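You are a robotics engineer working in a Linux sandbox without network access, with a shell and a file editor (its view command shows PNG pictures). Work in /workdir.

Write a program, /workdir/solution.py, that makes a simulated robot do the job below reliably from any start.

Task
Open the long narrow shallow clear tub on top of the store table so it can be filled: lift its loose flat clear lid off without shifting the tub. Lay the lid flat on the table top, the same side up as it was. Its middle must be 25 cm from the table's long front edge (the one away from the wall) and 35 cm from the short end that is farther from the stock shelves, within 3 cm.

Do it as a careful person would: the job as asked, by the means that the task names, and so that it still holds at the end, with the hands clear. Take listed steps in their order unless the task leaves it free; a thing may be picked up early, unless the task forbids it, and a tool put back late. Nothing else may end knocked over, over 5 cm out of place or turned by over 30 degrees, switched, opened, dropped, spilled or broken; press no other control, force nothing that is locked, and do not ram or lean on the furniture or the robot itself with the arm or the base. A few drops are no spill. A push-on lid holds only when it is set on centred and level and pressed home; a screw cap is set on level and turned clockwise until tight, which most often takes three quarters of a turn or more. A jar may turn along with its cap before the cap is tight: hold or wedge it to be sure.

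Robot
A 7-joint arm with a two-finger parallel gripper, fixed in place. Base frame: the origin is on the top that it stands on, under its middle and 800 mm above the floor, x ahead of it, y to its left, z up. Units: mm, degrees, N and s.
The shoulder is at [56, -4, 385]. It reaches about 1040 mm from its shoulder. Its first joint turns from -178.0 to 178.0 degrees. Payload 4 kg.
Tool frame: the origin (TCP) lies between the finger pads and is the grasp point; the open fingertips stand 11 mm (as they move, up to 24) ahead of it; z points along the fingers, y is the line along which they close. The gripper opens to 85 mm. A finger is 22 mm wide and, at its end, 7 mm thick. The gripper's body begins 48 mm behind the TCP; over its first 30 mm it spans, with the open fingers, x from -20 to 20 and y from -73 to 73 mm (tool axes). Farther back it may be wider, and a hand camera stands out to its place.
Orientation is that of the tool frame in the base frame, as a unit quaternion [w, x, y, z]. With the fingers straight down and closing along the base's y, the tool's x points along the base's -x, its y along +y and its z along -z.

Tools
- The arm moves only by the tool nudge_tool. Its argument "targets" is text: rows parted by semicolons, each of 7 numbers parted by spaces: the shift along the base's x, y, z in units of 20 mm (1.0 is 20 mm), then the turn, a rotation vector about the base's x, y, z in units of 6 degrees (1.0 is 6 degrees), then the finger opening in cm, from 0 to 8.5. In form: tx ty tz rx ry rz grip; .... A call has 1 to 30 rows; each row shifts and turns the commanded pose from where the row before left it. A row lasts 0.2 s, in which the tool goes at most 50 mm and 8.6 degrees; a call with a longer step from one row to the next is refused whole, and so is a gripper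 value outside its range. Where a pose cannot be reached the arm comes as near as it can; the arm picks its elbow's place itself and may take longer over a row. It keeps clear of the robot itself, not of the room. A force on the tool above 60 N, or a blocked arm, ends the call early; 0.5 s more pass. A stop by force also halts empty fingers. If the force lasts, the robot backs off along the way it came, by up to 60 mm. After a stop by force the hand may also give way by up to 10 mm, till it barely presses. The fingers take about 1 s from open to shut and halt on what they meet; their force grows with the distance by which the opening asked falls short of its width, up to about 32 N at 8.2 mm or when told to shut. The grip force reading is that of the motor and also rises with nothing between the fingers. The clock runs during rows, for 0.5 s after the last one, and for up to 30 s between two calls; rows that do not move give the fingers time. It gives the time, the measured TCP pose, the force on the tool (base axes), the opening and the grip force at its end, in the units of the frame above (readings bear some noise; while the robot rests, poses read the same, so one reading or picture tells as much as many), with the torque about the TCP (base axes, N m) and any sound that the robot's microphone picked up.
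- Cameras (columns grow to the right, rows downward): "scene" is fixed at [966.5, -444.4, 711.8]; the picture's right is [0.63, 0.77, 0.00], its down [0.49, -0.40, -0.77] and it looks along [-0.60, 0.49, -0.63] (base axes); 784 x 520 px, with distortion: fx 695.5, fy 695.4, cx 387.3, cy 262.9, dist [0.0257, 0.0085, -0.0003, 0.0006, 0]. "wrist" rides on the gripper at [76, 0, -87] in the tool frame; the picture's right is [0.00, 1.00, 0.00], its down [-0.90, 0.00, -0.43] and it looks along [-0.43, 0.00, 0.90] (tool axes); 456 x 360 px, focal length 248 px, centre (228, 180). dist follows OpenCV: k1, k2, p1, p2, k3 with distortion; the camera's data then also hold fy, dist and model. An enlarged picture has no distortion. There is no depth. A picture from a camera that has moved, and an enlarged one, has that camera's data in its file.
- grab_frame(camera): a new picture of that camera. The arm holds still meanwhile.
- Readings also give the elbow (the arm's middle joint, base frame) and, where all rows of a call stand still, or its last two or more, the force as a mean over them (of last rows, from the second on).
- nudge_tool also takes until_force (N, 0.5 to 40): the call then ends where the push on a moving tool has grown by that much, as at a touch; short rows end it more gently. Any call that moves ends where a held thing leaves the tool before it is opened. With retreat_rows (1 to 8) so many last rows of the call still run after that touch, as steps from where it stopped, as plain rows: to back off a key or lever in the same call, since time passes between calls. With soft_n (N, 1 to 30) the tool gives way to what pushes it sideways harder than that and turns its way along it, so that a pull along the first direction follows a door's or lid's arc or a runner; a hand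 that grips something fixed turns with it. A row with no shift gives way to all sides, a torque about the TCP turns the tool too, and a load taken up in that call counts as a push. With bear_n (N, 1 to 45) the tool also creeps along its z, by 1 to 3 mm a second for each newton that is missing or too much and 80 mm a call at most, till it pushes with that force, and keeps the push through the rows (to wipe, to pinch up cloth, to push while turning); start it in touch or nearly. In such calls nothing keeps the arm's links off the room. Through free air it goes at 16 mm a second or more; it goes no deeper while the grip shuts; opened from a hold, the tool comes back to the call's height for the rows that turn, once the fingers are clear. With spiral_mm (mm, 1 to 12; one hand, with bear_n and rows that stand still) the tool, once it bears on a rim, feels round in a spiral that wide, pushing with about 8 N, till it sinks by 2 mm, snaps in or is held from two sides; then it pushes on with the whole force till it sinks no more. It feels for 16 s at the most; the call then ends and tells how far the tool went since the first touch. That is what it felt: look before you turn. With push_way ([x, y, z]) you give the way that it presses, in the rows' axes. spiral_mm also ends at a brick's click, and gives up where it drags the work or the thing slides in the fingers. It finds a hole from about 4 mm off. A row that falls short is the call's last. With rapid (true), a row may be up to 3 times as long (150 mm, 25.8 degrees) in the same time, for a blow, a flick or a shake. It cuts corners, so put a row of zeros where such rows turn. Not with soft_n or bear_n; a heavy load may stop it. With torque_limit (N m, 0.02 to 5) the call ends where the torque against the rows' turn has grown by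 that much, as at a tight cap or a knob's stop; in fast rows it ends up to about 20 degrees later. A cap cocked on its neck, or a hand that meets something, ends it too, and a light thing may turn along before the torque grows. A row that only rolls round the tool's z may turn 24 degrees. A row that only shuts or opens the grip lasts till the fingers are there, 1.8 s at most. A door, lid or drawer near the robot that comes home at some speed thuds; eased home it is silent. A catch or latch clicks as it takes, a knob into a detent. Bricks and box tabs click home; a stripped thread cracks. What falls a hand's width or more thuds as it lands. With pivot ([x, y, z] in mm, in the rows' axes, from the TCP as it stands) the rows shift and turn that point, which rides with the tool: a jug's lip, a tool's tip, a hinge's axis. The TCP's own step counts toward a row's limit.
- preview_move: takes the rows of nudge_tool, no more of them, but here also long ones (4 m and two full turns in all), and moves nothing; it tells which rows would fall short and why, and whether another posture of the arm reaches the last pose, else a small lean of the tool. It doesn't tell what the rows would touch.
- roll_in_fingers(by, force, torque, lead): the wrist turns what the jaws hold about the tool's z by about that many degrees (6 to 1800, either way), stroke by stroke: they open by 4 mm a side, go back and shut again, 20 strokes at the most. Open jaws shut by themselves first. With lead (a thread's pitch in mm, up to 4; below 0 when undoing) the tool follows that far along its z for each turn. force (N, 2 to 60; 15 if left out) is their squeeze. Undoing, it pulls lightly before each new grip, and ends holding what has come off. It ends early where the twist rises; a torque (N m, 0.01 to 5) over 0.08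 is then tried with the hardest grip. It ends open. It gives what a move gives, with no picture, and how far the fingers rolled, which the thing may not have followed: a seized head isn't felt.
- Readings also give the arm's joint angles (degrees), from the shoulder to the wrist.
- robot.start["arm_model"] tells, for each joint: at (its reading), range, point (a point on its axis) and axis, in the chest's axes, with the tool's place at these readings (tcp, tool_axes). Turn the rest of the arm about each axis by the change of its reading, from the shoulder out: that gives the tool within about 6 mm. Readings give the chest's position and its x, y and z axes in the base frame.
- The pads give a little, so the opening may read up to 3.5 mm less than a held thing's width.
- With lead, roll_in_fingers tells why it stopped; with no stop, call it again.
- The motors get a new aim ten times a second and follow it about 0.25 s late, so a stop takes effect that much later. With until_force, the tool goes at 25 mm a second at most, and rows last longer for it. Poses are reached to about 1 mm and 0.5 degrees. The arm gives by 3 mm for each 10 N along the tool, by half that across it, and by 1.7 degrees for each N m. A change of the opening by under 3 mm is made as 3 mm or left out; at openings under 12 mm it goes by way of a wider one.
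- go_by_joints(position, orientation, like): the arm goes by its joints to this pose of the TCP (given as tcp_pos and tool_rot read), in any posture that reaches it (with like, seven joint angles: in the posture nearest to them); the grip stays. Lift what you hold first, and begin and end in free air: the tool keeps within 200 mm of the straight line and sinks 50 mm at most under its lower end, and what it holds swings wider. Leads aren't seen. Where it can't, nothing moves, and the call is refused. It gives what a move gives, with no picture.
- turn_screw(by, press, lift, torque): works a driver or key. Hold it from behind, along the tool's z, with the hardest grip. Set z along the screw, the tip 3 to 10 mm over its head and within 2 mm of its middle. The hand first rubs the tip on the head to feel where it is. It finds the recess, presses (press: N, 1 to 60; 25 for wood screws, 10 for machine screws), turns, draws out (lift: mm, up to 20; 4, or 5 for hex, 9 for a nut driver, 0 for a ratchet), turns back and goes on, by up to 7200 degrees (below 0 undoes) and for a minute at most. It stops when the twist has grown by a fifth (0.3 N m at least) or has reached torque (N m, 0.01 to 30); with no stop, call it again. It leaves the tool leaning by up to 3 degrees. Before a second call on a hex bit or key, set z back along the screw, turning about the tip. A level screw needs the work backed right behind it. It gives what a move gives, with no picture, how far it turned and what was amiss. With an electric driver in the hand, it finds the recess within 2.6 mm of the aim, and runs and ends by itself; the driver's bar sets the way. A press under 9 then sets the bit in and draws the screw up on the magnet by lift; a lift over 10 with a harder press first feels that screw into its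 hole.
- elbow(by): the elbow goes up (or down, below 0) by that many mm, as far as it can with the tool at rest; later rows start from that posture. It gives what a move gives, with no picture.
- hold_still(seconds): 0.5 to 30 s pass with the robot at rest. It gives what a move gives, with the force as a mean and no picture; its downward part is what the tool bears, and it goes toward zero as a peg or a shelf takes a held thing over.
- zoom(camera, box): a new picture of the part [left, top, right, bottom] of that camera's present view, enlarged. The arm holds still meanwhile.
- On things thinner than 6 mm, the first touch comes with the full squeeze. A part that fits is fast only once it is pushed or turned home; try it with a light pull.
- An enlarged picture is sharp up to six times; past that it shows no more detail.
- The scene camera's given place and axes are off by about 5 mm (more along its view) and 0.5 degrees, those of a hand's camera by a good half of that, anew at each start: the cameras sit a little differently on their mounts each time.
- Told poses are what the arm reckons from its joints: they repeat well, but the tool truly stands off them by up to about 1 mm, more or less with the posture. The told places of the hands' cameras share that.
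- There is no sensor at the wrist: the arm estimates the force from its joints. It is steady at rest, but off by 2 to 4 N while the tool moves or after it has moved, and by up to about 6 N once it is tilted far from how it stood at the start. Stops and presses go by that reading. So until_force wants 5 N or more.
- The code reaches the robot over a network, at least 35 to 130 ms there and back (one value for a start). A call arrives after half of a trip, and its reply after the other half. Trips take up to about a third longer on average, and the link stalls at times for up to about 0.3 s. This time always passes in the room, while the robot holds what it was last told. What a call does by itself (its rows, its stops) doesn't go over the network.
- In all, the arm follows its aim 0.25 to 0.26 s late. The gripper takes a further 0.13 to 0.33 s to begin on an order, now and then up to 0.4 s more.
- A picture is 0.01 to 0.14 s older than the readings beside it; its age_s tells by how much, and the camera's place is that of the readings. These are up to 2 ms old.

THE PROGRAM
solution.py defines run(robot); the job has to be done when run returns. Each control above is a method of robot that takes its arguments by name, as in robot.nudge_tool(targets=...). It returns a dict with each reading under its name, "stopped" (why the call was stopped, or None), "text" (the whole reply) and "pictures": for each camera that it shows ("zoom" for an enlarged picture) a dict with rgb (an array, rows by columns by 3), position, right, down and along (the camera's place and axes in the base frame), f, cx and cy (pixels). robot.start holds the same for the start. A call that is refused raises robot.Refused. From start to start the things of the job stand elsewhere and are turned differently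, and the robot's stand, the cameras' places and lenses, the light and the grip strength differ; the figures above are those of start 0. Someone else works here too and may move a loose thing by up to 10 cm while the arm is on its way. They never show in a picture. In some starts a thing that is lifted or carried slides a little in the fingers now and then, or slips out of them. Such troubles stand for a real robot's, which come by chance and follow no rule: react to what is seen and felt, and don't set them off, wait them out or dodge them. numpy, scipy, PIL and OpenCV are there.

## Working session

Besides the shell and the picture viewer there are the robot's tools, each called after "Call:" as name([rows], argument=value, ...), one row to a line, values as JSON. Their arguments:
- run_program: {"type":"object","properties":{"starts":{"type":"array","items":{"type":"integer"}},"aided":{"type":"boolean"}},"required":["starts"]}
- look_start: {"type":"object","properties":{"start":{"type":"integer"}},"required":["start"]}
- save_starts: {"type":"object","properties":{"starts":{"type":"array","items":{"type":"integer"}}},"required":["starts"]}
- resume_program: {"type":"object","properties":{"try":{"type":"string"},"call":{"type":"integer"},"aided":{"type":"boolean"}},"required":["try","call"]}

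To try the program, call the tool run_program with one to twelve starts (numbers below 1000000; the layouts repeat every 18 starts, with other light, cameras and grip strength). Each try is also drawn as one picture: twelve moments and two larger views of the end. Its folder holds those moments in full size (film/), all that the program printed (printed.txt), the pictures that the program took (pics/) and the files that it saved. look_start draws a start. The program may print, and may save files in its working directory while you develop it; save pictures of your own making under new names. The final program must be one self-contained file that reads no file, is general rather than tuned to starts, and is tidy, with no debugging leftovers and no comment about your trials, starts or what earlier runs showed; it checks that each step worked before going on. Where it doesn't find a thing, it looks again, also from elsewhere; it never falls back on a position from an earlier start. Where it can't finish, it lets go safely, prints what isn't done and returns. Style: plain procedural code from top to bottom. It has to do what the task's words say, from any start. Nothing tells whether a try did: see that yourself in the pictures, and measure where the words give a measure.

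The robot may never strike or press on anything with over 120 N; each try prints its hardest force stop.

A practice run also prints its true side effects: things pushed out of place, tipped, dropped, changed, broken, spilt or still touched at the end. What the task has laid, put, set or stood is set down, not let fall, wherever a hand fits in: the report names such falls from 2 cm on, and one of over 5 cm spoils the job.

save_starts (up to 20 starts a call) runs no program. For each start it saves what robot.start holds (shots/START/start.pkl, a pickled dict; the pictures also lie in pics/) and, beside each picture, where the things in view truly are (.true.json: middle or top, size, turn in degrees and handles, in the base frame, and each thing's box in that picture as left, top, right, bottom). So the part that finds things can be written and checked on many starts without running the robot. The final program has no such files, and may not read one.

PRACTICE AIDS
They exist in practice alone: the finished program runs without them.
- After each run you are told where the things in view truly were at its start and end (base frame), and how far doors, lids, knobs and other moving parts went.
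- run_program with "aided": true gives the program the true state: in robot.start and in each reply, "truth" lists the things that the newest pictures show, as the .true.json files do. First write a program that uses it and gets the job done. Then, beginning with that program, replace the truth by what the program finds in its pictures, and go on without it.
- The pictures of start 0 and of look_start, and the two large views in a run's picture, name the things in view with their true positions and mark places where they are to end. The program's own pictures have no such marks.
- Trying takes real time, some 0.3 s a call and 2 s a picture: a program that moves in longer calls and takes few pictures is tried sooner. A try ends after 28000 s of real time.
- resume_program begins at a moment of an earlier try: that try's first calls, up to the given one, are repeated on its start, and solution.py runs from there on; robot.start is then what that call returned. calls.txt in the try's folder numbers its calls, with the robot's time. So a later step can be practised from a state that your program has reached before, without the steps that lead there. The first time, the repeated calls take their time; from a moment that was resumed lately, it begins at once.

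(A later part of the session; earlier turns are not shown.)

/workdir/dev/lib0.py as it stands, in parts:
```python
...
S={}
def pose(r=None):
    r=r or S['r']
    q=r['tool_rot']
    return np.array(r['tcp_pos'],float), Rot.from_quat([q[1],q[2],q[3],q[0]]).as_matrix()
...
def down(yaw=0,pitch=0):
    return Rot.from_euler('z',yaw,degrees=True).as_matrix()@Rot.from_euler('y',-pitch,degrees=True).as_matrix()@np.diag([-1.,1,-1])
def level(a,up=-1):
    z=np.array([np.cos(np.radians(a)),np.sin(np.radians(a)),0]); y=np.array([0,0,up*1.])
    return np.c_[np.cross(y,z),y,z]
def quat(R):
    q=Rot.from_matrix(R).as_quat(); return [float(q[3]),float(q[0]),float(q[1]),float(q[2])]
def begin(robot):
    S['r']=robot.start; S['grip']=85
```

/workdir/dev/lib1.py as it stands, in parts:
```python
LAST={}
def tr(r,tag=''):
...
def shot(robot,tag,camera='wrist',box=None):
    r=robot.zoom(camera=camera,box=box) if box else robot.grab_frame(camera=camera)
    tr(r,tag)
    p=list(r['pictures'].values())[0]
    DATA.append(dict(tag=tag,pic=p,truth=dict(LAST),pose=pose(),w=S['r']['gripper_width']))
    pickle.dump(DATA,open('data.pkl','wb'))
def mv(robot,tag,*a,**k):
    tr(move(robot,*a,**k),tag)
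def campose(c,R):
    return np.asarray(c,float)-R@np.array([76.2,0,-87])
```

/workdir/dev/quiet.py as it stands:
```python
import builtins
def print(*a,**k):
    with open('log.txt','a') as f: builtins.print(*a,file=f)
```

View /tmp/m.png

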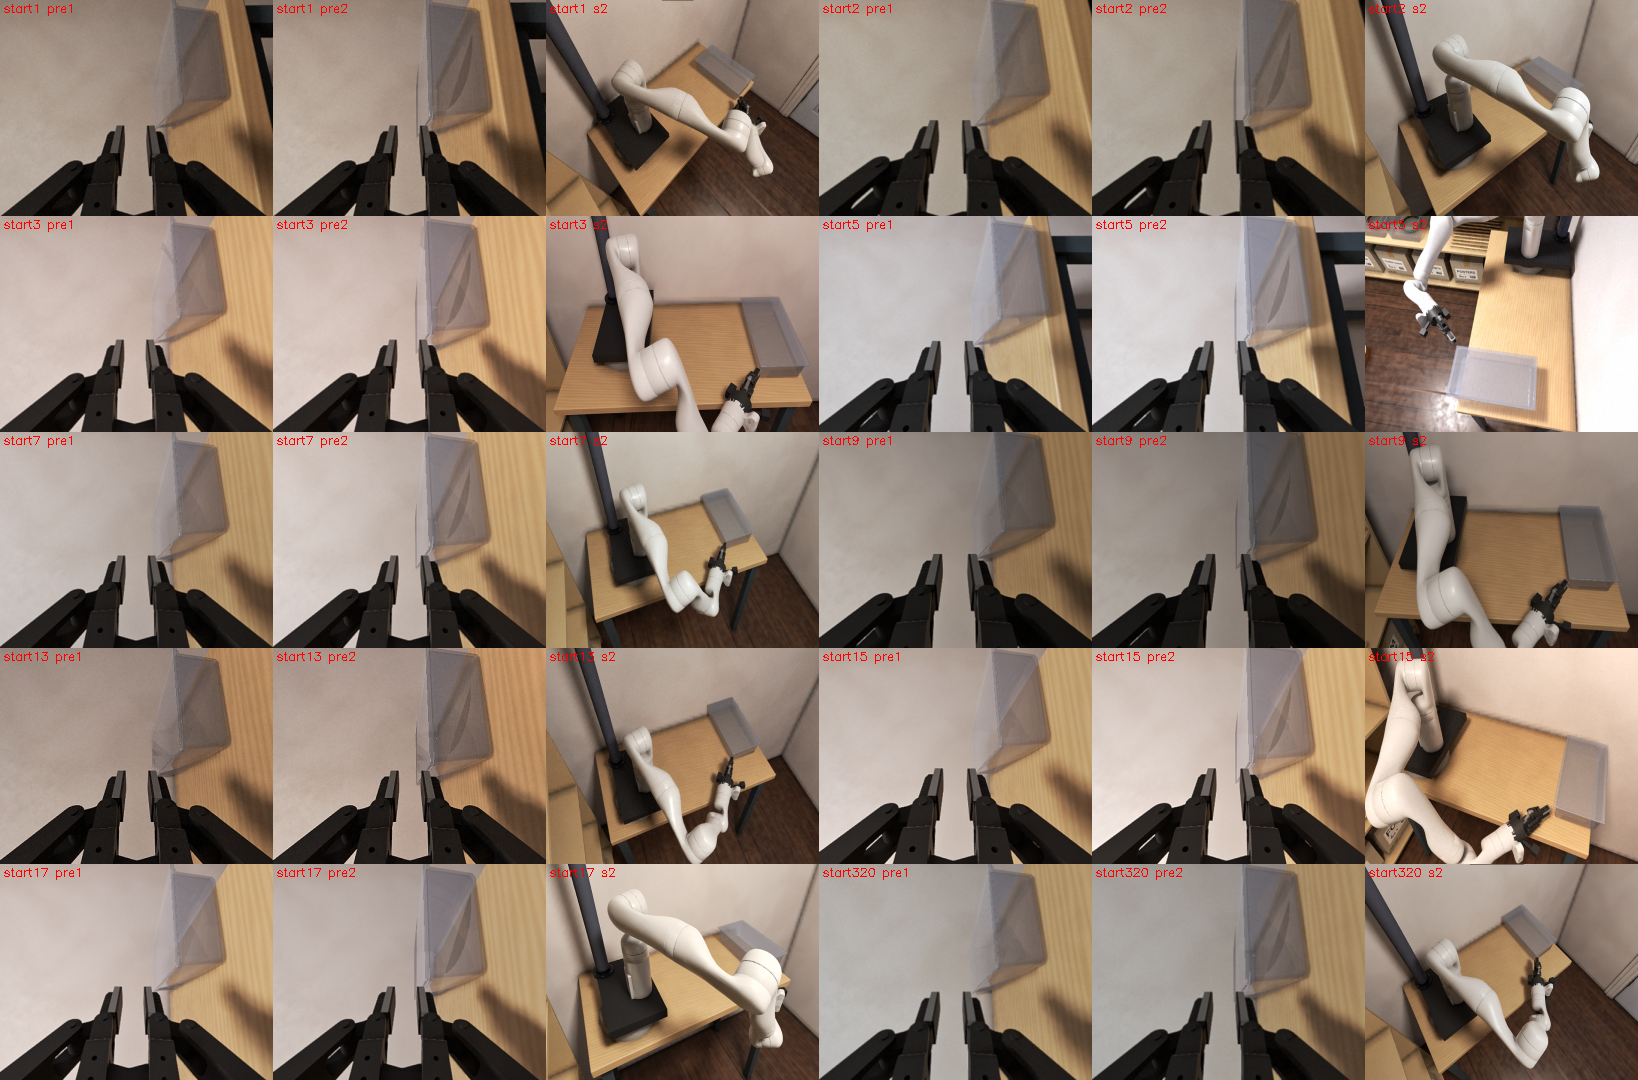

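```bash
cd /workdir/dev; python3 -c "import matplotlib; print(matplotlib.__version__)"; cat > prof.py <<'E'
import pickle,glob,numpy as np,cv2
np.set_printoptions(precision=2,suppress=True,linewidth=200)
def proj(p,P):
    d=P-p['position']; z=d@p['along']; return np.stack([p['cx']+p['f']*(d@p['right'])/z,p['cy']+p['f']*(d@p['down'])/z],-1)
rows=[]
for d in ['004_start0','005_start5','005_start9','005_start11']:
    D=pickle.load(open('../runs/'+d+'/data.pkl','rb'))
    ims=[]
    for tag in ['v2','v3','v4','v5']:
        e=[x for x in D if x['tag']==tag][0]; im=e['pic']['rgb'].astype(np.float32)
        b=np.log(im[...,2]+10)-np.log(im[...,0]+10)
        ims.append(np.clip((b+0.8)*255/0.9,0,255).astype(np.uint8)[:,70:390])
    rows.append(np.hstack(ims))
cv2.imwrite('/tmp/m.png',np.vstack(rows))
E
python3 prof.py
```

```text
Traceback (most recent call last):
  File "<string>", line 1, in <module>
    import matplotlib; print(matplotlib.__version__)
    ^^^^^^^^^^^^^^^^^
ModuleNotFoundError: No module named 'matplotlib'
```

View /tmp/m.png

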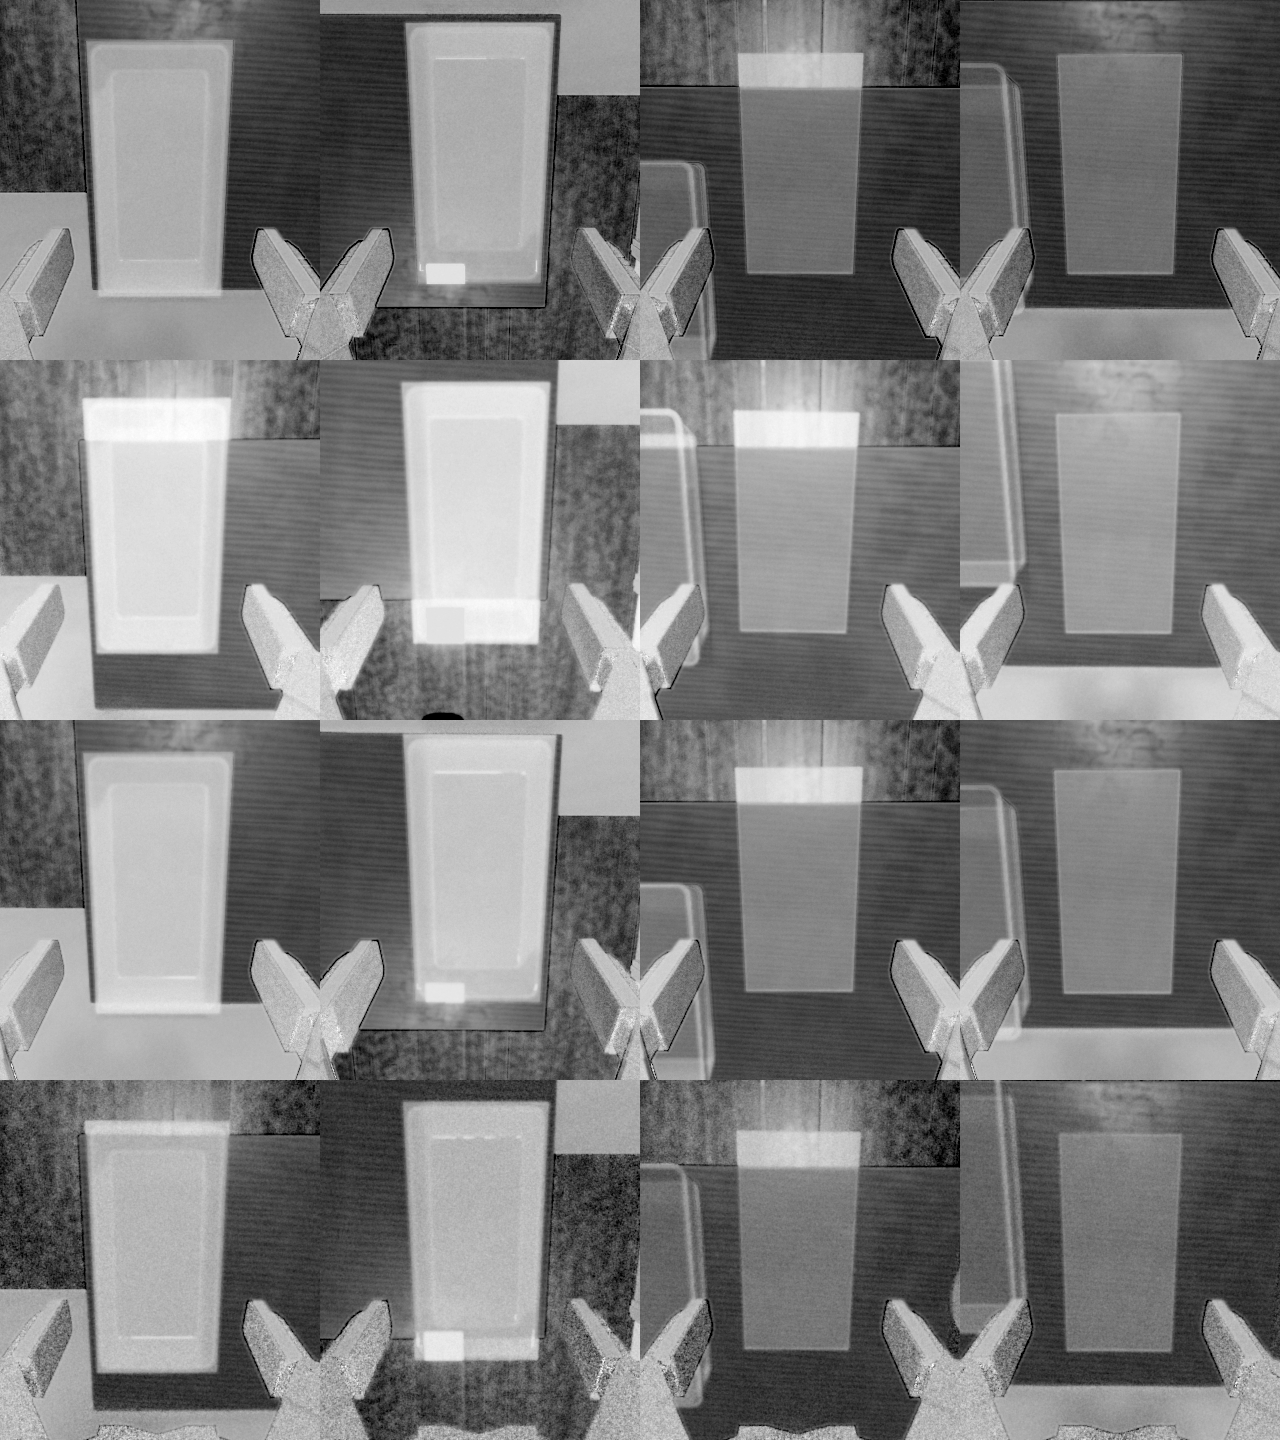

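```bash
cd /workdir/dev; cat > e4.py <<'E'
def run(robot):
    begin(robot); tr(robot.start,'start')
    p,R=pose()
    depth=[3,4.5,6,7.5][int(abs(p[0])*10)%4]; print('depth',depth)
    mv(robot,'up',[p[0],min(p[1],150),max(p[2],250)])
    mv(robot,'mid',[480,-150,380]); shot(robot,'s1','scene')
    T=np.array(LAST['store table']['top']); front=T[1]-198; far=T[0]+470
    a=50; R=level(a); z=R[:,2]
    c=np.array(LAST['tub lid']['centre'])+[-92.5,-177.5,0]
    S['r']=robot.go_by_joints(position=list(c-z*70+[0,0,150]),orientation=quat(R),like=[-62,88,-12,75,-65,85,70]); tr(S['r'],'level')
    mv(robot,'pre3',c-z*45,R,grip=20); shot(robot,'pre3')
    g=c-z*(24-depth)
    mv(robot,'in',g,R,step=6)
    mv(robot,'shut',g,R,grip=0)
    mv(robot,'lift',g+[0,0,1],R)
    mv(robot,'pull',g+[0,-35,1],R,step=4)
    mv(robot,'open',g+[0,-35,0],R,grip=20)
    c=c+[0,-35,0]
    mv(robot,'deep',c+[12,12,0],R,step=8)
    mv(robot,'shut',c+[12,12,0],R,grip=0)
    mv(robot,'lift',c+[12,12,15],R,step=6)
    g=np.array([far-350-92.5+12-15,front-60+12,3.5])
    mv(robot,'carry',[g[0],g[1],93],R,step=10)
    mv(robot,'lower',[g[0],g[1],25],R,step=12)
    mv(robot,'set',g,R,step=5)
    mv(robot,'open',g,R,grip=25)
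    mv(robot,'back',g-z*70,R,step=10)
    mv(robot,'rise',g-z*70+[0,0,220],R,grip=85)
    gx=far-350
    R=down(90,-15)
    S['r']=robot.go_by_joints(position=list(campose([gx,front+70,400],R)),orientation=quat(R),like=[-20,30,0,90,0,70,-70]); tr(S['r'],'v4')
    shot(robot,'v4')
    c=np.array(LAST['tub lid']['centre']); R=down(90)
    mv(robot,'above',[c[0],c[1],40],R)
    mv(robot,'near',[c[0],c[1],20],R,step=5)
    mv(robot,'press',[c[0],c[1],14.5],R,step=2)
    mv(robot,'drag',[gx,front+250,14.5],R,step=8)
    mv(robot,'turn',[gx,front+250,14.5],down(98),turn=2)
    mv(robot,'turn',[gx-40,front+250,14.5],down(90),step=8,turn=2)
    mv(robot,'drag',[gx,front+250,14.5],R,step=8)
    mv(robot,'up',pose()[0]+[0,0,100],R)
    print('goal',gx,front+250)
E
cat quiet.py lib0.py lib1.py e4.py > ../solution.py
```

```text
(no output)
```

Call:
run_program(starts=[0,1,3,4,5,8,11,13], aided=true)

```text
start 0: the program ran to its end; ended at 68 s after 30 calls; force stops 0; side effects: none; picture: runs/007_start0/film.png
truly, at the start (base frame, mm): tub lid middle [650.0, 26.0, 78.0], turned 180.0 degrees; store table top [300.0, -52.0, 0.0], turned 0.0 degrees
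truly, at the end (base frame, mm): tub lid middle [409.0, -3.0, 3.0], turned 176.0 degrees; store table top [300.0, -52.0, 0.0], turned 0.0 degrees; clear tub middle [650.0, 26.0, 38.0], turned 180.0 degrees

start 1: the program ran to its end; ended at 64 s after 30 calls; force stops 0; side effects: none; picture: runs/007_start1/film.png
truly, at the start (base frame, mm): tub lid middle [650.0, -75.0, 78.0], turned 180.0 degrees; store table top [300.0, -52.0, 0.0], turned 0.0 degrees; clear tub middle [650.0, -75.0, 38.0], turned 180.0 degrees
truly, at the end (base frame, mm): tub lid middle [409.0, -1.0, 3.0], turned 176.0 degrees; store table top [300.0, -52.0, 0.0], turned 0.0 degrees; clear tub middle [650.0, -75.0, 38.0], turned 180.0 degrees

start 3: the program ran to its end; ended at 62 s after 30 calls; force stops 0; side effects: none; picture: runs/007_start3/film.png
truly, at the start (base frame, mm): tub lid middle [628.0, 0.0, 78.0], turned 180.0 degrees; store table top [250.0, -52.0, 0.0], turned 0.0 degrees; clear tub middle [628.0, 0.0, 38.0], turned 180.0 degrees
truly, at the end (base frame, mm): tub lid middle [362.0, -6.0, 3.0], turned 176.0 degrees; store table top [250.0, -52.0, 0.0], turned 0.0 degrees; clear tub middle [628.0, 0.0, 38.0], turned 180.0 degrees

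start 4: the program ran to its end; ended at 70 s after 31 calls; force stops 0; side effects: none; picture: runs/007_start4/film.png
truly, at the start (base frame, mm): tub lid middle [694.0, 50.0, 78.0], turned 180.0 degrees; store table top [300.0, -2.0, 0.0], turned 0.0 degrees
truly, at the end (base frame, mm): tub lid middle [417.0, 47.0, 3.0], turned 176.0 degrees; store table top [300.0, -2.0, 0.0], turned 0.0 degrees; clear tub middle [694.0, 50.0, 38.0], turned 180.0 degrees

start 5: the program ran to its end; ended at 64 s after 30 calls; force stops 0; side effects: none; picture: runs/007_start5/film.png
truly, at the start (base frame, mm): tub lid middle [650.0, -108.0, 78.0], turned 180.0 degrees; store table top [300.0, -52.0, 0.0], turned 0.0 degrees; clear tub middle [650.0, -108.0, 38.0], turned 180.0 degrees
truly, at the end (base frame, mm): tub lid middle [418.0, -1.0, 3.0], turned 178.0 degrees; store table top [300.0, -52.0, 0.0], turned 0.0 degrees; clear tub middle [650.0, -108.0, 38.0], turned 180.0 degrees

start 8: the program ran to its end; ended at 64 s after 30 calls; force stops 0; side effects: none; picture: runs/007_start8/film.png
truly, at the start (base frame, mm): tub lid middle [650.0, -72.0, 78.0], turned 180.0 degrees; store table top [300.0, -52.0, 0.0], turned 0.0 degrees; clear tub middle [650.0, -72.0, 38.0], turned 180.0 degrees
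truly, at the end (base frame, mm): tub lid middle [414.0, -3.0, 3.0], turned 176.0 degrees; store table top [300.0, -52.0, 0.0], turned 0.0 degrees; clear tub middle [650.0, -72.0, 38.0], turned 180.0 degrees

start 11: the program ran to its end; ended at 64 s after 30 calls; force stops 0; side effects: none; picture: runs/007_start11/film.png
truly, at the start (base frame, mm): tub lid middle [600.0, -17.0, 78.0], turned 180.0 degrees; store table top [250.0, -2.0, 0.0], turned 0.0 degrees; clear tub middle [600.0, -17.0, 38.0], turned 180.0 degrees
truly, at the end (base frame, mm): tub lid middle [367.0, 45.0, 3.0], turned 175.0 degrees; store table top [250.0, -2.0, 0.0], turned 0.0 degrees; clear tub middle [600.0, -17.0, 38.0], turned 180.0 degrees

start 13: the program ran to its end; ended at 63 s after 30 calls; force stops 0; side effects: none; picture: runs/007_start13/film.png
truly, at the start (base frame, mm): tub lid middle [650.0, 171.0, 78.0], turned 180.0 degrees; store table top [300.0, 48.0, 0.0], turned 0.0 degrees; clear tub middle [650.0, 171.0, 38.0], turned 180.0 degrees
truly, at the end (base frame, mm): tub lid middle [418.0, 98.0, 3.0], turned 176.0 degrees; store table top [300.0, 48.0, 0.0], turned 0.0 degrees; clear tub middle [650.0, 171.0, 38.0], turned 180.0 degrees
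```

```bash
cd /workdir; for d in runs/007*; do echo == $d; grep -E '^(depth|pull|deep|carry|near|press|drag|turn|goal)' $d/log.txt | sed 's/tub (.*) t [0-9.]*//; s/stop None//' | cut -c1-130; done
```

```text
== runs/007_start0
depth 3
pull     lid ([650.0, -8.0, 79.0], -180.0, 0)  p [544.3, -201.9, 79.1] F [-4.3, -2.6, -1.7] w 6.0 g 30.4  
deep     lid ([649.0, -9.0, 78.0], -180.0, 0)  p [569.6, -173.8, 78.2] F [-2.0, -2.5, -0.5] w 20.0 g 0.1  
carry    lid ([404.0, -134.0, 93.0], -179.0, 0)  p [325.5, -298.7, 92.2] F [-0.5, -2.0, -2.0] w 6.0 g 31.2  
near     lid ([404.0, -133.0, 3.0], -179.0, 0)  p [404.4, -133.1, 19.9] F [-2.0, 1.1, -1.2] w 85.2 g 0.1  
press    lid ([404.0, -133.0, 3.0], -179.0, 0)  p [404.8, -133.2, 16.7] F [-2.5, 0.2, 4.8] w 85.2 g 0.2  
drag     lid ([419.0, -2.0, 3.0], -179.0, 0)  p [420.5, -1.6, 16.7] F [-3.8, -2.9, 7.8] w 85.6 g 0.1  
turn     lid ([419.0, -2.0, 3.0], -179.0, 0)  p [420.3, 0.9, 15.9] F [-2.4, -0.2, 10.8] w 86.3 g 2.4  
turn     lid ([386.0, -3.0, 3.0], 177.0, 0)  p [384.3, 0.7, 15.7] F [2.5, 0.6, 12.1] w 86.8 g 2.7  
drag     lid ([409.0, -3.0, 3.0], 176.0, 0)  p [413.8, -0.1, 15.4] F [-4.9, -1.3, 17.4] w 86.3 g 2.8  
goal 420.0 0.0
== runs/007_start1
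depth 7.5
pull     lid ([649.0, -108.0, 78.0], -179.0, 0)  p [547.1, -299.8, 78.3] F [0.8, -3.2, 2.9] w 6.0 g 32.3  
deep     lid ([649.0, -108.0, 78.0], -179.0, 0)  p [569.3, -274.9, 77.8] F [0.9, -2.1, 3.6] w 19.9 g 0.0  
carry    lid ([405.0, -132.0, 92.0], -180.0, 0)  p [324.5, -299.4, 92.6] F [1.8, -2.3, 2.7] w 6.0 g 32.4  
near     lid ([405.0, -132.0, 3.0], -180.0, 0)  p [405.4, -131.9, 20.0] F [0.4, -0.6, -0.5] w 84.7 g 0.0  
press    lid ([405.0, -132.0, 3.0], -180.0, 0)  p [405.4, -131.8, 17.0] F [-0.3, 1.3, 4.0] w 85.2 g 1.5  
drag     lid ([419.0, 0.0, 3.0], -180.0, 0)  p [420.3, -0.6, 16.6] F [0.0, -2.0, 7.5] w 85.7 g 2.1  
turn     lid ([419.0, 0.0, 3.0], -180.0, 0)  p [420.6, 1.4, 16.2] F [-0.3, 0.1, 11.7] w 86.4 g 2.5  
turn     lid ([386.0, -2.0, 3.0], 176.0, 0)  p [383.3, 0.0, 15.8] F [3.3, 1.9, 14.0] w 86.9 g 3.9  
drag     lid ([409.0, -1.0, 3.0], 176.0, 0)  p [413.5, 0.9, 15.5] F [-4.2, 2.5, 18.0] w 86.4 g 2.3  
goal 420.0 0.0
== runs/007_start11
depth 7.5
pull     lid ([600.0, -52.0, 78.0], -180.0, 0)  p [496.6, -242.4, 79.3] F [0.4, -0.2, -1.1] w 5.9 g 41.2  
deep     lid ([600.0, -53.0, 78.0], 180.0, 0)  p [519.8, -217.5, 78.3] F [-0.3, 1.8, 0.8] w 20.0 g 0.2  
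carry    lid ([355.0, -83.0, 91.0], 180.0, 0)  p [274.0, -247.9, 91.9] F [1.8, -0.8, -0.7] w 5.9 g 41.8  
near     lid ([355.0, -83.0, 3.0], -180.0, 0)  p [355.1, -83.3, 20.3] F [0.9, 1.1, 1.3] w 84.8 g 0.1  
press    lid ([354.0, -83.0, 3.0], -180.0, 0)  p [355.5, -83.2, 16.8] F [0.0, 1.1, 4.2] w 85.1 g 0.9  
drag     lid ([370.0, 48.0, 3.0], 180.0, 0)  p [370.8, 47.7, 16.4] F [-0.4, -3.2, 9.5] w 85.7 g 2.3  
turn     lid ([370.0, 48.0, 3.0], 180.0, 0)  p [369.9, 51.7, 15.8] F [2.0, 0.5, 12.1] w 86.4 g 5.4  
turn     lid ([335.0, 45.0, 3.0], 176.0, 0)  p [332.2, 50.7, 15.6] F [4.0, 2.0, 13.3] w 86.8 g 6.1  
drag     lid ([367.0, 45.0, 3.0], 175.0, 0)  p [368.4, 50.3, 15.3] F [-1.3, 0.8, 15.8] w 87.1 g 7.5  
goal 370.0 50.0
== runs/007_start13
depth 3
pull     lid ([650.0, 137.0, 79.0], -180.0, 0)  p [543.9, -57.1, 79.4] F [-0.7, 1.1, 0.0] w 6.0 g 36.5  
deep     lid ([648.0, 139.0, 78.0], -180.0, 0)  p [569.1, -28.9, 77.5] F [-0.2, 0.0, 0.8] w 20.0 g 0.0  
carry    lid ([401.0, -28.0, 93.0], -179.0, 0)  p [323.6, -197.8, 92.9] F [0.3, 0.8, 0.2] w 6.0 g 37.4  
near     lid ([403.0, -29.0, 3.0], -180.0, 0)  p [402.7, -29.4, 19.9] F [-0.5, -0.6, 0.1] w 85.2 g 0.0  
press    lid ([403.0, -29.0, 3.0], -180.0, 0)  p [403.6, -29.4, 16.6] F [-0.6, -0.3, 5.0] w 85.2 g 0.3  
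drag     lid ([420.0, 100.0, 3.0], -180.0, 0)  p [420.3, 98.9, 16.4] F [-1.0, -4.2, 7.0] w 85.6 g 0.4  
turn     lid ([420.0, 100.0, 3.0], -180.0, 0)  p [421.0, 101.9, 16.2] F [-0.8, 0.0, 10.3] w 86.0 g 1.1  
turn     lid ([383.0, 97.0, 3.0], 177.0, 0)  p [381.5, 99.8, 15.8] F [1.0, -0.5, 13.6] w 86.4 g 3.3  
drag     lid ([418.0, 98.0, 3.0], 176.0, 0)  p [419.9, 100.2, 15.1] F [-1.7, -0.2, 18.3] w 87.2 g 5.2  
goal 420.0 100.0
== runs/007_start3
depth 3
pull     lid ([626.0, -35.0, 79.0], -180.0, 0)  p [521.4, -228.9, 79.6] F [-2.3, -2.5, -1.1] w 6.1 g 25.3  
deep     lid ([626.0, -35.0, 78.0], -179.0, 0)  p [547.9, -200.1, 77.6] F [-2.8, -3.4, -1.0] w 19.8 g 0.0  
carry    lid ([351.0, -131.0, 93.0], -179.0, 0)  p [273.3, -296.7, 93.6] F [-2.7, -1.9, -1.0] w 6.1 g 25.1  
near     lid ([352.0, -132.0, 3.0], -179.0, 0)  p [352.2, -132.6, 19.7] F [-0.7, -1.3, -0.7] w 85.1 g 0.0  
press    lid ([352.0, -132.0, 3.0], -179.0, 0)  p [352.4, -131.6, 16.8] F [-1.3, -0.1, 5.6] w 85.8 g 1.0  
drag     lid ([369.0, -4.0, 3.0], -179.0, 0)  p [369.2, -3.0, 16.6] F [-2.2, -4.4, 9.6] w 85.8 g 1.2  
turn     lid ([369.0, -3.0, 3.0], -179.0, 0)  p [369.2, 2.0, 16.1] F [-1.2, -2.3, 14.1] w 86.4 g 2.4  
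turn     lid ([339.0, -5.0, 3.0], 176.0, 0)  p [336.3, 0.7, 15.6] F [3.2, 0.5, 14.3] w 86.7 g 2.1  
drag     lid ([362.0, -6.0, 3.0], 176.0, 0)  p [365.4, 0.3, 15.4] F [-2.6, -1.7, 17.6] w 87.0 g 2.6  
goal 370.0 0.0
== runs/007_start4
depth 3
pull     lid ([694.0, 17.0, 79.0], -179.0, 0)  p [588.8, -178.0, 78.8] F [2.2, 0.5, -0.6] w 6.0 g 30.7  
deep     lid ([695.0, 17.0, 78.0], -180.0, 0)  p [612.6, -150.1, 78.2] F [0.6, -0.5, -1.2] w 20.0 g 0.2  
carry    lid ([406.0, -79.0, 94.0], -180.0, 1)  p [325.4, -246.3, 92.9] F [0.7, 0.3, -1.1] w 6.0 g 31.8  
near     lid ([404.0, -80.0, 3.0], -179.0, 0)  p [403.6, -80.6, 20.4] F [2.1, 2.2, 1.6] w 85.2 g 0.0  
press    lid ([404.0, -80.0, 3.0], -179.0, 0)  p [404.1, -80.3, 16.7] F [0.7, 1.6, 6.5] w 85.6 g 0.2  
drag     lid ([420.0, 50.0, 3.0], -180.0, 0)  p [420.3, 49.1, 16.5] F [1.1, -2.6, 11.0] w 85.6 g 0.1  
turn     lid ([420.0, 50.0, 3.0], -180.0, 0)  p [420.0, 51.7, 15.7] F [0.7, 1.2, 12.7] w 86.3 g 2.6  
turn     lid ([385.0, 47.0, 3.0], 177.0, 0)  p [381.5, 50.0, 15.6] F [3.5, 2.7, 15.2] w 86.8 g 3.1  
drag     lid ([417.0, 47.0, 3.0], 176.0, 0)  p [418.8, 50.5, 15.1] F [0.5, 0.6, 17.2] w 87.2 g 3.8  
goal 420.0 50.0
== runs/007_start5
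depth 3
pull     lid ([650.0, -143.0, 79.0], 180.0, 0)  p [544.6, -336.9, 79.7] F [-1.2, -1.5, 1.0] w 6.0 g 40.8  
deep     lid ([650.0, -143.0, 78.0], 180.0, 0)  p [569.0, -308.4, 77.2] F [-0.2, -3.7, 2.2] w 20.1 g 0.1  
carry    lid ([407.0, -132.0, 94.0], -180.0, 0)  p [325.3, -297.1, 93.9] F [0.5, -1.7, 0.5] w 6.0 g 40.2  
near     lid ([405.0, -133.0, 3.0], -180.0, 0)  p [405.1, -132.9, 19.8] F [0.4, 1.5, 2.7] w 85.2 g 0.0  
press    lid ([406.0, -133.0, 3.0], -180.0, 0)  p [405.4, -132.9, 16.7] F [-0.5, -0.5, 3.6] w 85.2 g 0.9  
drag     lid ([421.0, -1.0, 3.0], -180.0, 0)  p [421.1, -1.7, 16.8] F [0.4, -4.2, 7.7] w 85.7 g 0.3  
turn     lid ([421.0, -1.0, 3.0], -180.0, 0)  p [420.5, 1.2, 16.0] F [-0.5, 0.3, 12.4] w 86.4 g 3.2  
turn     lid ([406.0, -2.0, 3.0], 179.0, 0)  p [403.4, 0.6, 16.5] F [1.5, 1.4, 1.7] w 85.7 g 1.0 stop stopped in row 3: the held t
drag     lid ([418.0, -1.0, 3.0], 178.0, 0)  p [420.0, 0.7, 16.4] F [-1.7, 0.8, 7.0] w 85.7 g 1.2  
goal 420.0 0.0
== runs/007_start8
depth 7.5
pull     lid ([650.0, -107.0, 78.0], -180.0, 0)  p [546.7, -297.0, 78.7] F [-0.8, -2.4, 0.0] w 6.0 g 23.9  
deep     lid ([649.0, -106.0, 78.0], -180.0, 0)  p [569.5, -272.8, 77.4] F [0.5, -2.7, 0.9] w 19.9 g 0.0  
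carry    lid ([403.0, -130.0, 94.0], -179.0, 0)  p [324.4, -297.0, 92.9] F [-0.7, -2.5, 0.1] w 6.0 g 23.9  
near     lid ([402.0, -131.0, 3.0], -179.0, 0)  p [401.1, -130.2, 19.7] F [1.6, 1.7, 0.7] w 84.8 g 0.1  
press    lid ([402.0, -131.0, 3.0], -179.0, 0)  p [402.3, -130.9, 17.1] F [-1.5, 2.5, 5.1] w 85.2 g 1.1  
drag     lid ([421.0, -2.0, 3.0], -179.0, 0)  p [421.3, -2.0, 16.7] F [0.6, -1.3, 10.7] w 85.6 g 1.0  
turn     lid ([421.0, -2.0, 3.0], -179.0, 0)  p [420.4, 1.0, 15.6] F [0.5, 0.7, 16.1] w 87.1 g 3.2  
turn     lid ([384.0, -4.0, 3.0], 177.0, 0)  p [380.8, -0.4, 15.5] F [1.9, 1.3, 20.0] w 87.1 g 3.1  
drag     lid ([411.0, -3.0, 3.0], 176.0, 0)  p [413.1, 0.4, 15.6] F [-7.5, 0.3, 21.0] w 86.4 g 1.3  
goal 420.0 0.0
```

```bash
cd /workdir/dev; cat > vis.py <<'E'
import cv2
import numpy as np
from scipy.optimize import least_squares
from scipy.spatial.transform import Rotation

# Lengths are in mm and angles in degrees, in the base frame.
LID_HALF = np.array([92.5, 177.5])      # half width, half length
LID_THICK = 6.0
TUB_HEIGHT = 75.0
CELL = 2.5                              # grid of the top-down maps
MAP_X = np.arange(100.0, 1000.0, CELL)
MAP_Y = np.arange(-550.0, 550.0, CELL)


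def turn(axis, angle):
    return Rotation.from_euler(axis, angle, degrees=True).as_matrix()


# ---------------------------------------------------------------- pictures

def project(picture, points):
    """Pixels of base-frame points, and whether each is in the picture's free part."""
    rays = points - picture["position"]
    depth = np.maximum(rays @ picture["along"], 1.0)
    u, v = rays @ picture["right"] / depth, rays @ picture["down"] / depth
    k1, k2, p1, p2, k3 = picture.get("dist", np.zeros(5))
    r2 = np.minimum(u * u + v * v, 4.0)
    gain = 1 + r2 * (k1 + r2 * (k2 + r2 * k3))
    col = picture["cx"] + picture["f"] * (u * gain + 2 * p1 * u * v + p2 * (r2 + 2 * u * u))
    row = picture["cy"] + picture.get("fy", picture["f"]) * (v * gain + p1 * (r2 + 2 * v * v) + 2 * p2 * u * v)
    height, width = picture["rgb"].shape[:2]
    free = (col > 2) & (col < width - 3) & (row > 2) & (row < height - 3) & (r2 < 2.0)
    if picture["on_hand"]:
        fingers = (np.abs(u) > 0.27) & (v > np.maximum(0.09, 0.09 + 0.9 * (np.abs(u) - 0.5)))
        free &= ~fingers & (v < 0.6)
    return col, row, free


def sample(picture, image, points):
    """The image's values at a 2-D array of points, and whether each was seen."""
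    col, row, free = project(picture, points)
    return cv2.remap(image, col.astype(np.float32), row.astype(np.float32), cv2.INTER_LINEAR,
                     borderMode=cv2.BORDER_REPLICATE), free


def blueness(picture):
    """Log ratio of blue to red: the clear plastic raises it over any background."""
    rgb = cv2.GaussianBlur(picture["rgb"].astype(np.float32), (0, 0), 0.7) + 20
    return np.log(rgb[..., 2] / rgb[..., 0])


def plane(height):
    x, y = np.meshgrid(MAP_X, MAP_Y)
    return np.dstack([x, y, np.full_like(x, height)])


# ---------------------------------------------------------------- the table

def find_table(picture):
    """The corner of the front edge and the far end, and the table's yaw; or None."""
    red, free = sample(picture, picture["rgb"][..., 0].astype(np.float32), plane(0.0))
    blue, _ = sample(picture, blueness(picture), plane(0.0))
    warmth = red * (1 - np.exp(blue))
    surely_wood = free & (warmth >= np.percentile(warmth[free], 85))
    wood_red, wood_blue = np.median(red[surely_wood]), np.median(blue[surely_wood])
    wood = free & (red > 0.62 * wood_red) & (blue < wood_blue + 0.16)
    wood = cv2.morphologyEx(wood.astype(np.uint8), cv2.MORPH_OPEN, np.ones((3, 3), np.uint8))
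    floor = cv2.dilate((free & (red < 0.5 * wood_red)).astype(np.uint8), np.ones((5, 5), np.uint8))
    rim = (wood > cv2.erode(wood, np.ones((3, 3), np.uint8))) & (floor > 0)
    points = plane(0.0)[rim]
    if len(points) < 100:
        return None

    def fullest(values):
        counts, bounds = np.histogram(values, np.arange(-1200.0, 1200.0, 1.0))
        counts = np.convolve(counts, np.ones(5), "same")
        return counts.max(), bounds[counts.argmax()] + 0.5

    front_side = points[points[:, 1] < 50]
    yaw = max(np.arange(-30, 30.1, 0.5), key=lambda a: fullest(front_side @ turn("z", a)[:, 1])[0])
    count, front = fullest(front_side @ turn("z", yaw)[:, 1])
    if count * CELL < 150:
        return None
    on_edge = (points @ turn("z", yaw))[np.abs(points @ turn("z", yaw)[:, 1] - front) < 5]
    yaw += np.degrees(np.arctan(np.polyfit(on_edge[:, 0], on_edge[:, 1], 1)[0]))
    local = points @ turn("z", yaw)
    front = np.median(local[np.abs(local[:, 1] - front) < 8, 1])
    along = local[(local[:, 1] > front + 10) & (local[:, 0] > on_edge[:, 0].max() - 30), 0]
    count, end = fullest(along)
    if count * CELL < 30:
        return None
    end = np.median(along[np.abs(along - end) < 5])
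    return turn("z", yaw) @ [end + CELL / 2, front - CELL / 2, 0.0], yaw


# ---------------------------------------------------------------- the lid
# A lid pose is x, y, z of the middle of its top face, then yaw, roll and pitch.

def lid_axes(lid):
    return turn("ZYX", lid[3:])


def outline(spacing):
    """Points along the lid's outline in its own frame, with their inward normals."""
    points, normals = [], []
    for axis in (0, 1):
        reach = LID_HALF[1 - axis] - 5
        for side in (-1, 1):
            for place in np.linspace(-reach, reach, int(2 * reach / spacing) + 1):
                points.append(np.roll([side * LID_HALF[axis], place], axis))
                normals.append(np.roll([-side, 0.0], axis))
    return np.pad(points, ((0, 0), (0, 1))), np.pad(normals, ((0, 0), (0, 1)))


def search_lid(picture, height, yaws):
    """The level lid pose at this height whose outline has most blue just inside it."""
    blue, free = sample(picture, blueness(picture), plane(height))
    blue = cv2.GaussianBlur(blue, (0, 0), 1.0)
    slope_y, slope_x = np.gradient(blue)
    weight = cv2.erode(free.astype(np.uint8), np.ones((5, 5), np.uint8)) / (np.hypot(slope_x, slope_y) + 0.02)
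    slopes = [(slope * weight).astype(np.float32) for slope in (slope_x, slope_y)]
    points, normals = outline(CELL)
    radius = int(np.linalg.norm(LID_HALF) / CELL) + 2
    best_score, best = -np.inf, None
    for yaw in yaws:
        cells = np.rint(points @ turn("z", yaw).T / CELL).astype(int) + radius
        score = 0
        for slope, inward in zip(slopes, (normals @ turn("z", yaw).T).T):
            kernel = np.zeros((2 * radius + 1, 2 * radius + 1), np.float32)
            np.add.at(kernel, (cells[:, 1], cells[:, 0]), inward)
            score = score + cv2.filter2D(slope, -1, kernel, borderType=cv2.BORDER_CONSTANT)
        _, peak, _, (col, row) = cv2.minMaxLoc(score)
        if peak > best_score:
            best_score, best = peak, np.array([MAP_X[col], MAP_Y[row], height, yaw, 0.0, 0.0])
    return best


def fit_lid(picture, lid, free_values, ranges):
    """Fit the chosen pose values to the lid's edges, looked for in ever narrower ranges.

    Gives the pose and the share of the outline that lies on an edge in the picture.
    """
    blue = blueness(picture)
    lid = np.array(lid, float)
    points, normals = outline(8.0)
    tangents = np.cross(normals, [0.0, 0.0, 1.0])
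    for reach in ranges:
        axes = lid_axes(lid)
        eye = (picture["position"] - lid[:3]) @ axes
        # Where a side faces the camera, the outline is that side's lower edge.
        edge = points - np.outer(np.sum((eye - points) * normals, 1) < 0, [0, 0, LID_THICK - 1.0]) - [0, 0, 0.5]
        steps = np.arange(-reach - 2, reach + 2.1, 0.5)
        lines = edge[:, None] + steps[:, None] * normals[:, None]
        cuts = [sample(picture, blue, lid[:3] + (lines + s * tangents[:, None]) @ axes.T) for s in (-3, -1, 1, 3)]
        profile = np.mean([values for values, _ in cuts], 0)
        rise = profile[:, 6:] - profile[:, :-6]
        summit = (rise[:, 1:-1] >= rise[:, :-2]) & (rise[:, 1:-1] > rise[:, 2:])
        summit &= rise[:, 1:-1] > np.maximum(0.025, 0.55 * rise.max(1))[:, None]
        found = summit.any(1) & np.all([free.all(1) for _, free in cuts], 0)
        if found.sum() < 20:
            return lid, 0.0
        outermost = steps[summit.argmax(1) + 4]
        rays = (edge + outermost[:, None] * normals - eye)[found] @ axes.T

        def misses(values):
            lid[free_values] = values
            axes = lid_axes(lid)
            eye, own = (picture["position"] - lid[:3]) @ axes, rays @ axes
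            hits = eye + own * ((edge[found, 2] - eye[2]) / own[:, 2])[:, None]
            return np.sum((hits - edge[found]) * normals[found], 1)

        solved = least_squares(misses, lid[free_values], loss="cauchy", f_scale=max(reach / 6, 0.7))
        share = np.sum(np.abs(misses(solved.x)) < 1.5) / len(points)
    return lid, share
E
cat > t1.py <<'E'
from vis import *
import pickle,glob,time,sys
np.set_printoptions(precision=1,suppress=True,linewidth=200)
def load(d):
    D=pickle.load(open(d+'/data.pkl','rb'))
    for e in D: e['pic']['on_hand']=e['tag'][0]!='s'
    return {e['tag']:e for e in D}
def truth(e):
    t=e['truth']['tub lid']; return np.r_[t['centre'],t['yaw']%360-180,0,0]+[0,0,3,0,0,0]
if __name__=='__main__':
  for d in sorted(glob.glob('../runs/00[56]*')):
    D=load(d); T=np.array(D['v1']['truth']['store table']['top'])+[470,-198,0]
    t0=time.time()
    tb=find_table(D['v1']['pic']); s='%-13s'%d[8:]+(' tab %s %.1f'%((tb[0]-T)[:2],tb[1]) if tb else 'NONE')
    E=[]
    for tag in ['v1','v2','v3','v4','v5']:
        e=D[tag]; tr=truth(e)
        c=search_lid(e['pic'],81. if tag<'v4' else 6.,np.arange(-40,41,2))
        l,sh=fit_lid(e['pic'],c,[0,1,3] if tag=='v1' else [0,1,2,3],[10,6,4]); E.append(l-tr)
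        s+=' | %s %.2f'%((l-tr)[:4],sh)
    print(s,'MEAN',((E[1]+E[2])/2)[:4],'%.1fs'%(time.time()-t0))
E
python3 t1.py
```

```text
005_start1   NONE | [ 0.6  0.9  0.  -0.6] 0.58 | [ 1.2  0.8 -4.9 -0.2] 0.78 | [-1.3 -2.4 -3.5 -0.1] 0.67 | [ 0.2  1.5 -4.9 -0.1] 0.98 | [ 0.1  0.4 -5.   0.3] 0.98 MEAN [-0.  -0.8 -4.2 -0.1] 3.1s
005_start10   tab [ 9.1 -1. ] 0.5 | [4.8 0.9 0.  0.3] 0.72 | [ 4.3  1.1 -0.7  0.3] 0.83 | [-2.3  1.2 -1.3  0.6] 0.77 | [ 3.7  0.3 -0.7  0.4] 1.00 | [ 4.   0.1 -0.5  0.7] 0.96 MEAN [ 1.   1.2 -1.   0.4] 2.9s
005_start11   tab [ 3.9 -0.6] 0.1 | [ 2.9 -0.9  0.  -0.3] 0.64 | [ 1.3  0.2 -2.7 -0.4] 0.68 | [-0.9 -1.3 -1.6 -0.4] 0.58 | [ 0.8  0.3 -3.  -0.6] 1.00 | [ 0.3 -0.  -3.5 -0.3] 0.98 MEAN [ 0.2 -0.6 -2.2 -0.4] 2.9s
005_start12   tab [ 3.8 -3.4] 0.1 | [-0.2  1.1  0.   0.2] 0.61 | [-0.8  2.   2.4  0.1] 0.74 | [ 3.4 -1.1  2.   0.2] 0.81 | [-1.1  0.3  2.8 -0.4] 1.00 | [-1.8  0.5  2.8  0.2] 1.00 MEAN [1.3 0.4 2.2 0.2] 2.9s
005_start2   NONE | [ 4.4 -4.4  0.   0.2] 0.63 | [ 3.9 -4.6  2.8 -0.1] 0.75 | [-2.3  4.3  4.   0.2] 0.70 | [ 3.2 -5.1  2.9  0.2] 1.00 | [ 3.1 -5.   2.9  0.4] 0.96 MEAN [ 0.8 -0.2  3.4  0.1] 2.9s
005_start3    tab [ 8.8 -0.4] 0.1 | [ 6.2  2.1  0.  -0. ] 0.48 | [ 4.9  2.4 -7.7  0.1] 0.81 | [-2.6 -0.8 -9.6  0.2] 0.80 | [ 4.   1.2 -7.4 -0.1] 1.00 | [ 4.2  1.  -7.3  0.2] 0.99 MEAN [ 1.2  0.8 -8.6  0.2] 2.8s
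005_start4    tab [ 6.3 -2.3] 0.2 | [ 2.8 -1.4  0.  -0. ] 0.53 | [ 2.   0.2 -4.1  0. ] 0.80 | [-1.   1.  -4.7  0.1] 0.75 | [ 0.4 -1.2 -3.2  0.3] 1.00 | [ 0.8 -0.5 -3.7 -0.4] 0.99 MEAN [ 0.5  0.6 -4.4  0.1] 2.9s
005_start5   NONE | [ 3.7 -1.4  0.   0. ] 0.70 | [ 3.1 -0.6  2.2 -0.1] 0.77 | [-0.4 -2.7  3.2  0. ] 0.61 | [ 2.4 -0.9  2.3  0.1] 1.00 | [ 2.3 -0.3  2.3  0.1] 1.00 MEAN [ 1.3 -1.7  2.7 -0. ] 2.7s
005_start6    tab [ 3.8 -3.5] 0.0 | [-1.1  1.7  0.   0.2] 0.49 | [-1.7  1.8  1.7  0.3] 0.75 | [4.6 3.3 0.4 0.1] 0.77 | [-1.6 -0.9  1.7  0.1] 1.00 | [-3.  -0.8  1.8  0.4] 0.94 MEAN [1.4 2.5 1.1 0.2] 2.8s
005_start7    tab [ 1.3 -3.5] 0.0 | [ 2.1 -0.9  0.  -0. ] 0.47 | [ -0.2   0.1 -10.3  -0.1] 0.92 | [-1.  -0.8 -9.3 -0.2] 0.81 | [-0.9 -1.1 -7.6  0.3] 1.00 | [-0.5 -0.7 -7.6  0.1] 0.99 MEAN [-0.6 -0.4 -9.8 -0.1] 2.9s
005_start8   NONE | [3.8 0.9 0.  0.5] 0.70 | [ 3.7 -0.2  1.4  0.2] 0.70 | [ 1.3 -0.2  2.6  0.4] 0.56 | [ 2.7  0.1  1.4 -0. ] 1.00 | [ 2.8 -0.1  0.7  0.3] 0.98 MEAN [ 2.5 -0.2  2.   0.3] 2.9s
005_start9    tab [  6.3 -11. ] 0.0 | [ 0.3 -6.   0.   0.1] 0.50 | [-0.6 -5.5  6.2 -0. ] 0.73 | [0.2 4.9 5.7 0.1] 0.73 | [-0.9 -5.7  7.6  0.2] 1.00 | [-0.9 -5.4  6.9 -0.1] 0.95 MEAN [-0.2 -0.3  5.9  0. ] 3.0s
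006_start118  tab [ 1.3 -5.9] 0.0 | [ 0.3 -2.6  0.   0. ] 0.46 | [-0.5 -2.7 -6.   0.1] 0.81 | [ 1.3  3.8 -6.9  0.2] 0.79 | [-1.3 -3.3 -6.4 -0. ] 0.97 | [-1.2 -3.3 -5.7  0.1] 0.97 MEAN [ 0.4  0.6 -6.4  0.2] 3.1s
006_start13   tab [ 1.3 -3.5] 0.0 | [ 1.5 -6.6  0.   0. ] 0.30 | [-0.2  0.4 -6.3 -0. ] 0.79 | [ 0.8  2.  -5.5  0.1] 0.82 | [ 0.3 -0.1 -3.7 -0.2] 0.98 | [-0.4 -0.6 -3.8  0.1] 0.96 MEAN [ 0.3  1.2 -5.9  0.1] 2.9s
006_start14   tab [ 1.3 -8.4] 0.1 | [ 0.1 -5.7  0.   0. ] 0.46 | [-0.6 -5.7 -7.  -0. ] 0.86 | [ 0.6  4.3 -6.9  0. ] 0.80 | [-1.3 -6.4 -5.4 -0.2] 0.99 | [-0.5 -5.7 -5.3 -0.2] 0.98 MEAN [-0.  -0.7 -7.   0. ] 3.1s
006_start15   tab [ 6.3 -6.1] 0.0 | [ 3.3 -2.8  0.  -0.1] 0.50 | [ 1.8 -2.7 -0.5 -0.3] 0.79 | [ 3.   4.  -1.5  0. ] 0.73 | [ 1.2 -2.6 -0.4 -0.1] 0.99 | [ 1.6 -2.5 -0.5  0. ] 1.00 MEAN [ 2.4  0.7 -1.  -0.1] 3.0s
006_start16   tab [ 3.8 -6. ] 0.0 | [ 2.1 -1.7  0.   0.1] 0.46 | [ 1.5 -0.5 -3.4 -0. ] 0.82 | [ 0.4  4.3 -4.2 -0.2] 0.80 | [ 1.  -2.2 -1.6 -0.2] 0.98 | [ 0.3 -2.2 -2.3  0.2] 0.91 MEAN [ 1.   1.9 -3.8 -0.1] 2.8s
006_start17   tab [ 3.7 -6.4] -0.0 | [ 3.8 -3.   0.   0.1] 0.41 | [  4.2  -1.4 -10.5  -0.2] 0.86 | [ -3.3   1.5 -10.3   0. ] 0.87 | [  3.1  -2.1 -10.9  -0.1] 1.00 | [  2.   -2.8 -10.6   0.3] 1.00 MEAN [  0.4   0.1 -10.4  -0.1] 2.9s
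006_start219  tab [ 6.3 -0.7] 0.1 | [ 3.1  0.4  0.  -0.1] 0.77 | [ 2.8  1.  -1.1 -0.1] 0.82 | [ 0.5 -0.2 -2.3  0.1] 0.77 | [ 1.9  0.7 -1.6  0.5] 1.00 | [ 1.6  0.5 -1.3 -0.2] 1.00 MEAN [ 1.6  0.4 -1.7 -0. ] 3.0s
006_start320  tab [11.3 -0.9] 0.1 | [ 7.3  3.9  0.  -0. ] 0.50 | [ 6.2  3.5 -2.8 -0. ] 0.85 | [-4.9 -2.9 -3.5 -0.2] 0.82 | [ 6.4  2.7 -0.6 -0.2] 1.00 | [ 5.9  3.3 -1.2  0.3] 0.99 MEAN [ 0.7  0.3 -3.1 -0.1] 2.9s
006_start421  tab [ 8.8 -5.9] 0.1 | [ 4.6 -1.8  0.   0.2] 0.47 | [ 3.7 -1.6 -2.7  0.2] 0.86 | [-2.8  0.9 -2.6  0.1] 0.75 | [ 3.7 -3.4 -0.3  0.2] 1.00 | [ 3.7 -3.4 -0.4  0.2] 0.99 MEAN [ 0.5 -0.3 -2.6  0.1] 2.8s
006_start522  tab [ 8.4 -4.3] -0.3 | [ 4.9 -0.8  0.  -0.2] 0.72 | [ 3.1  1.4 -1.3 -0.4] 0.81 | [-1.9  0.5 -1.7 -0.4] 0.76 | [ 3.   0.2  0.4 -0.7] 1.00 | [ 3.4  0.6 -0.  -0.3] 1.00 MEAN [ 0.6  1.  -1.5 -0.4] 2.4s
006_start623  tab [1.4 1.3] 0.4 | [-1.8  1.4  0.   0.1] 0.67 | [-4.1  2.8 -2.7  0.1] 0.68 | [ 4.8 -2.3 -2.7  0.1] 0.64 | [-3.6  2.9 -3.5  0. ] 1.00 | [-3.2  3.2 -3.6  0.4] 0.97 MEAN [ 0.3  0.2 -2.7  0.1] 2.3s
006_start724  tab [ 3.5 -3.9] -0.3 | [ 3.4 -0.4  0.  -0.5] 0.61 | [ 1.3  0.9 -0.5 -0.3] 0.76 | [ 0.8  1.3 -1.8 -0.1] 0.73 | [ 0.2 -0.9 -0.7 -0.5] 0.98 | [ 0.5  0.2 -0.7 -0.1] 0.92 MEAN [ 1.1  1.1 -1.1 -0.2] 2.3s
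```

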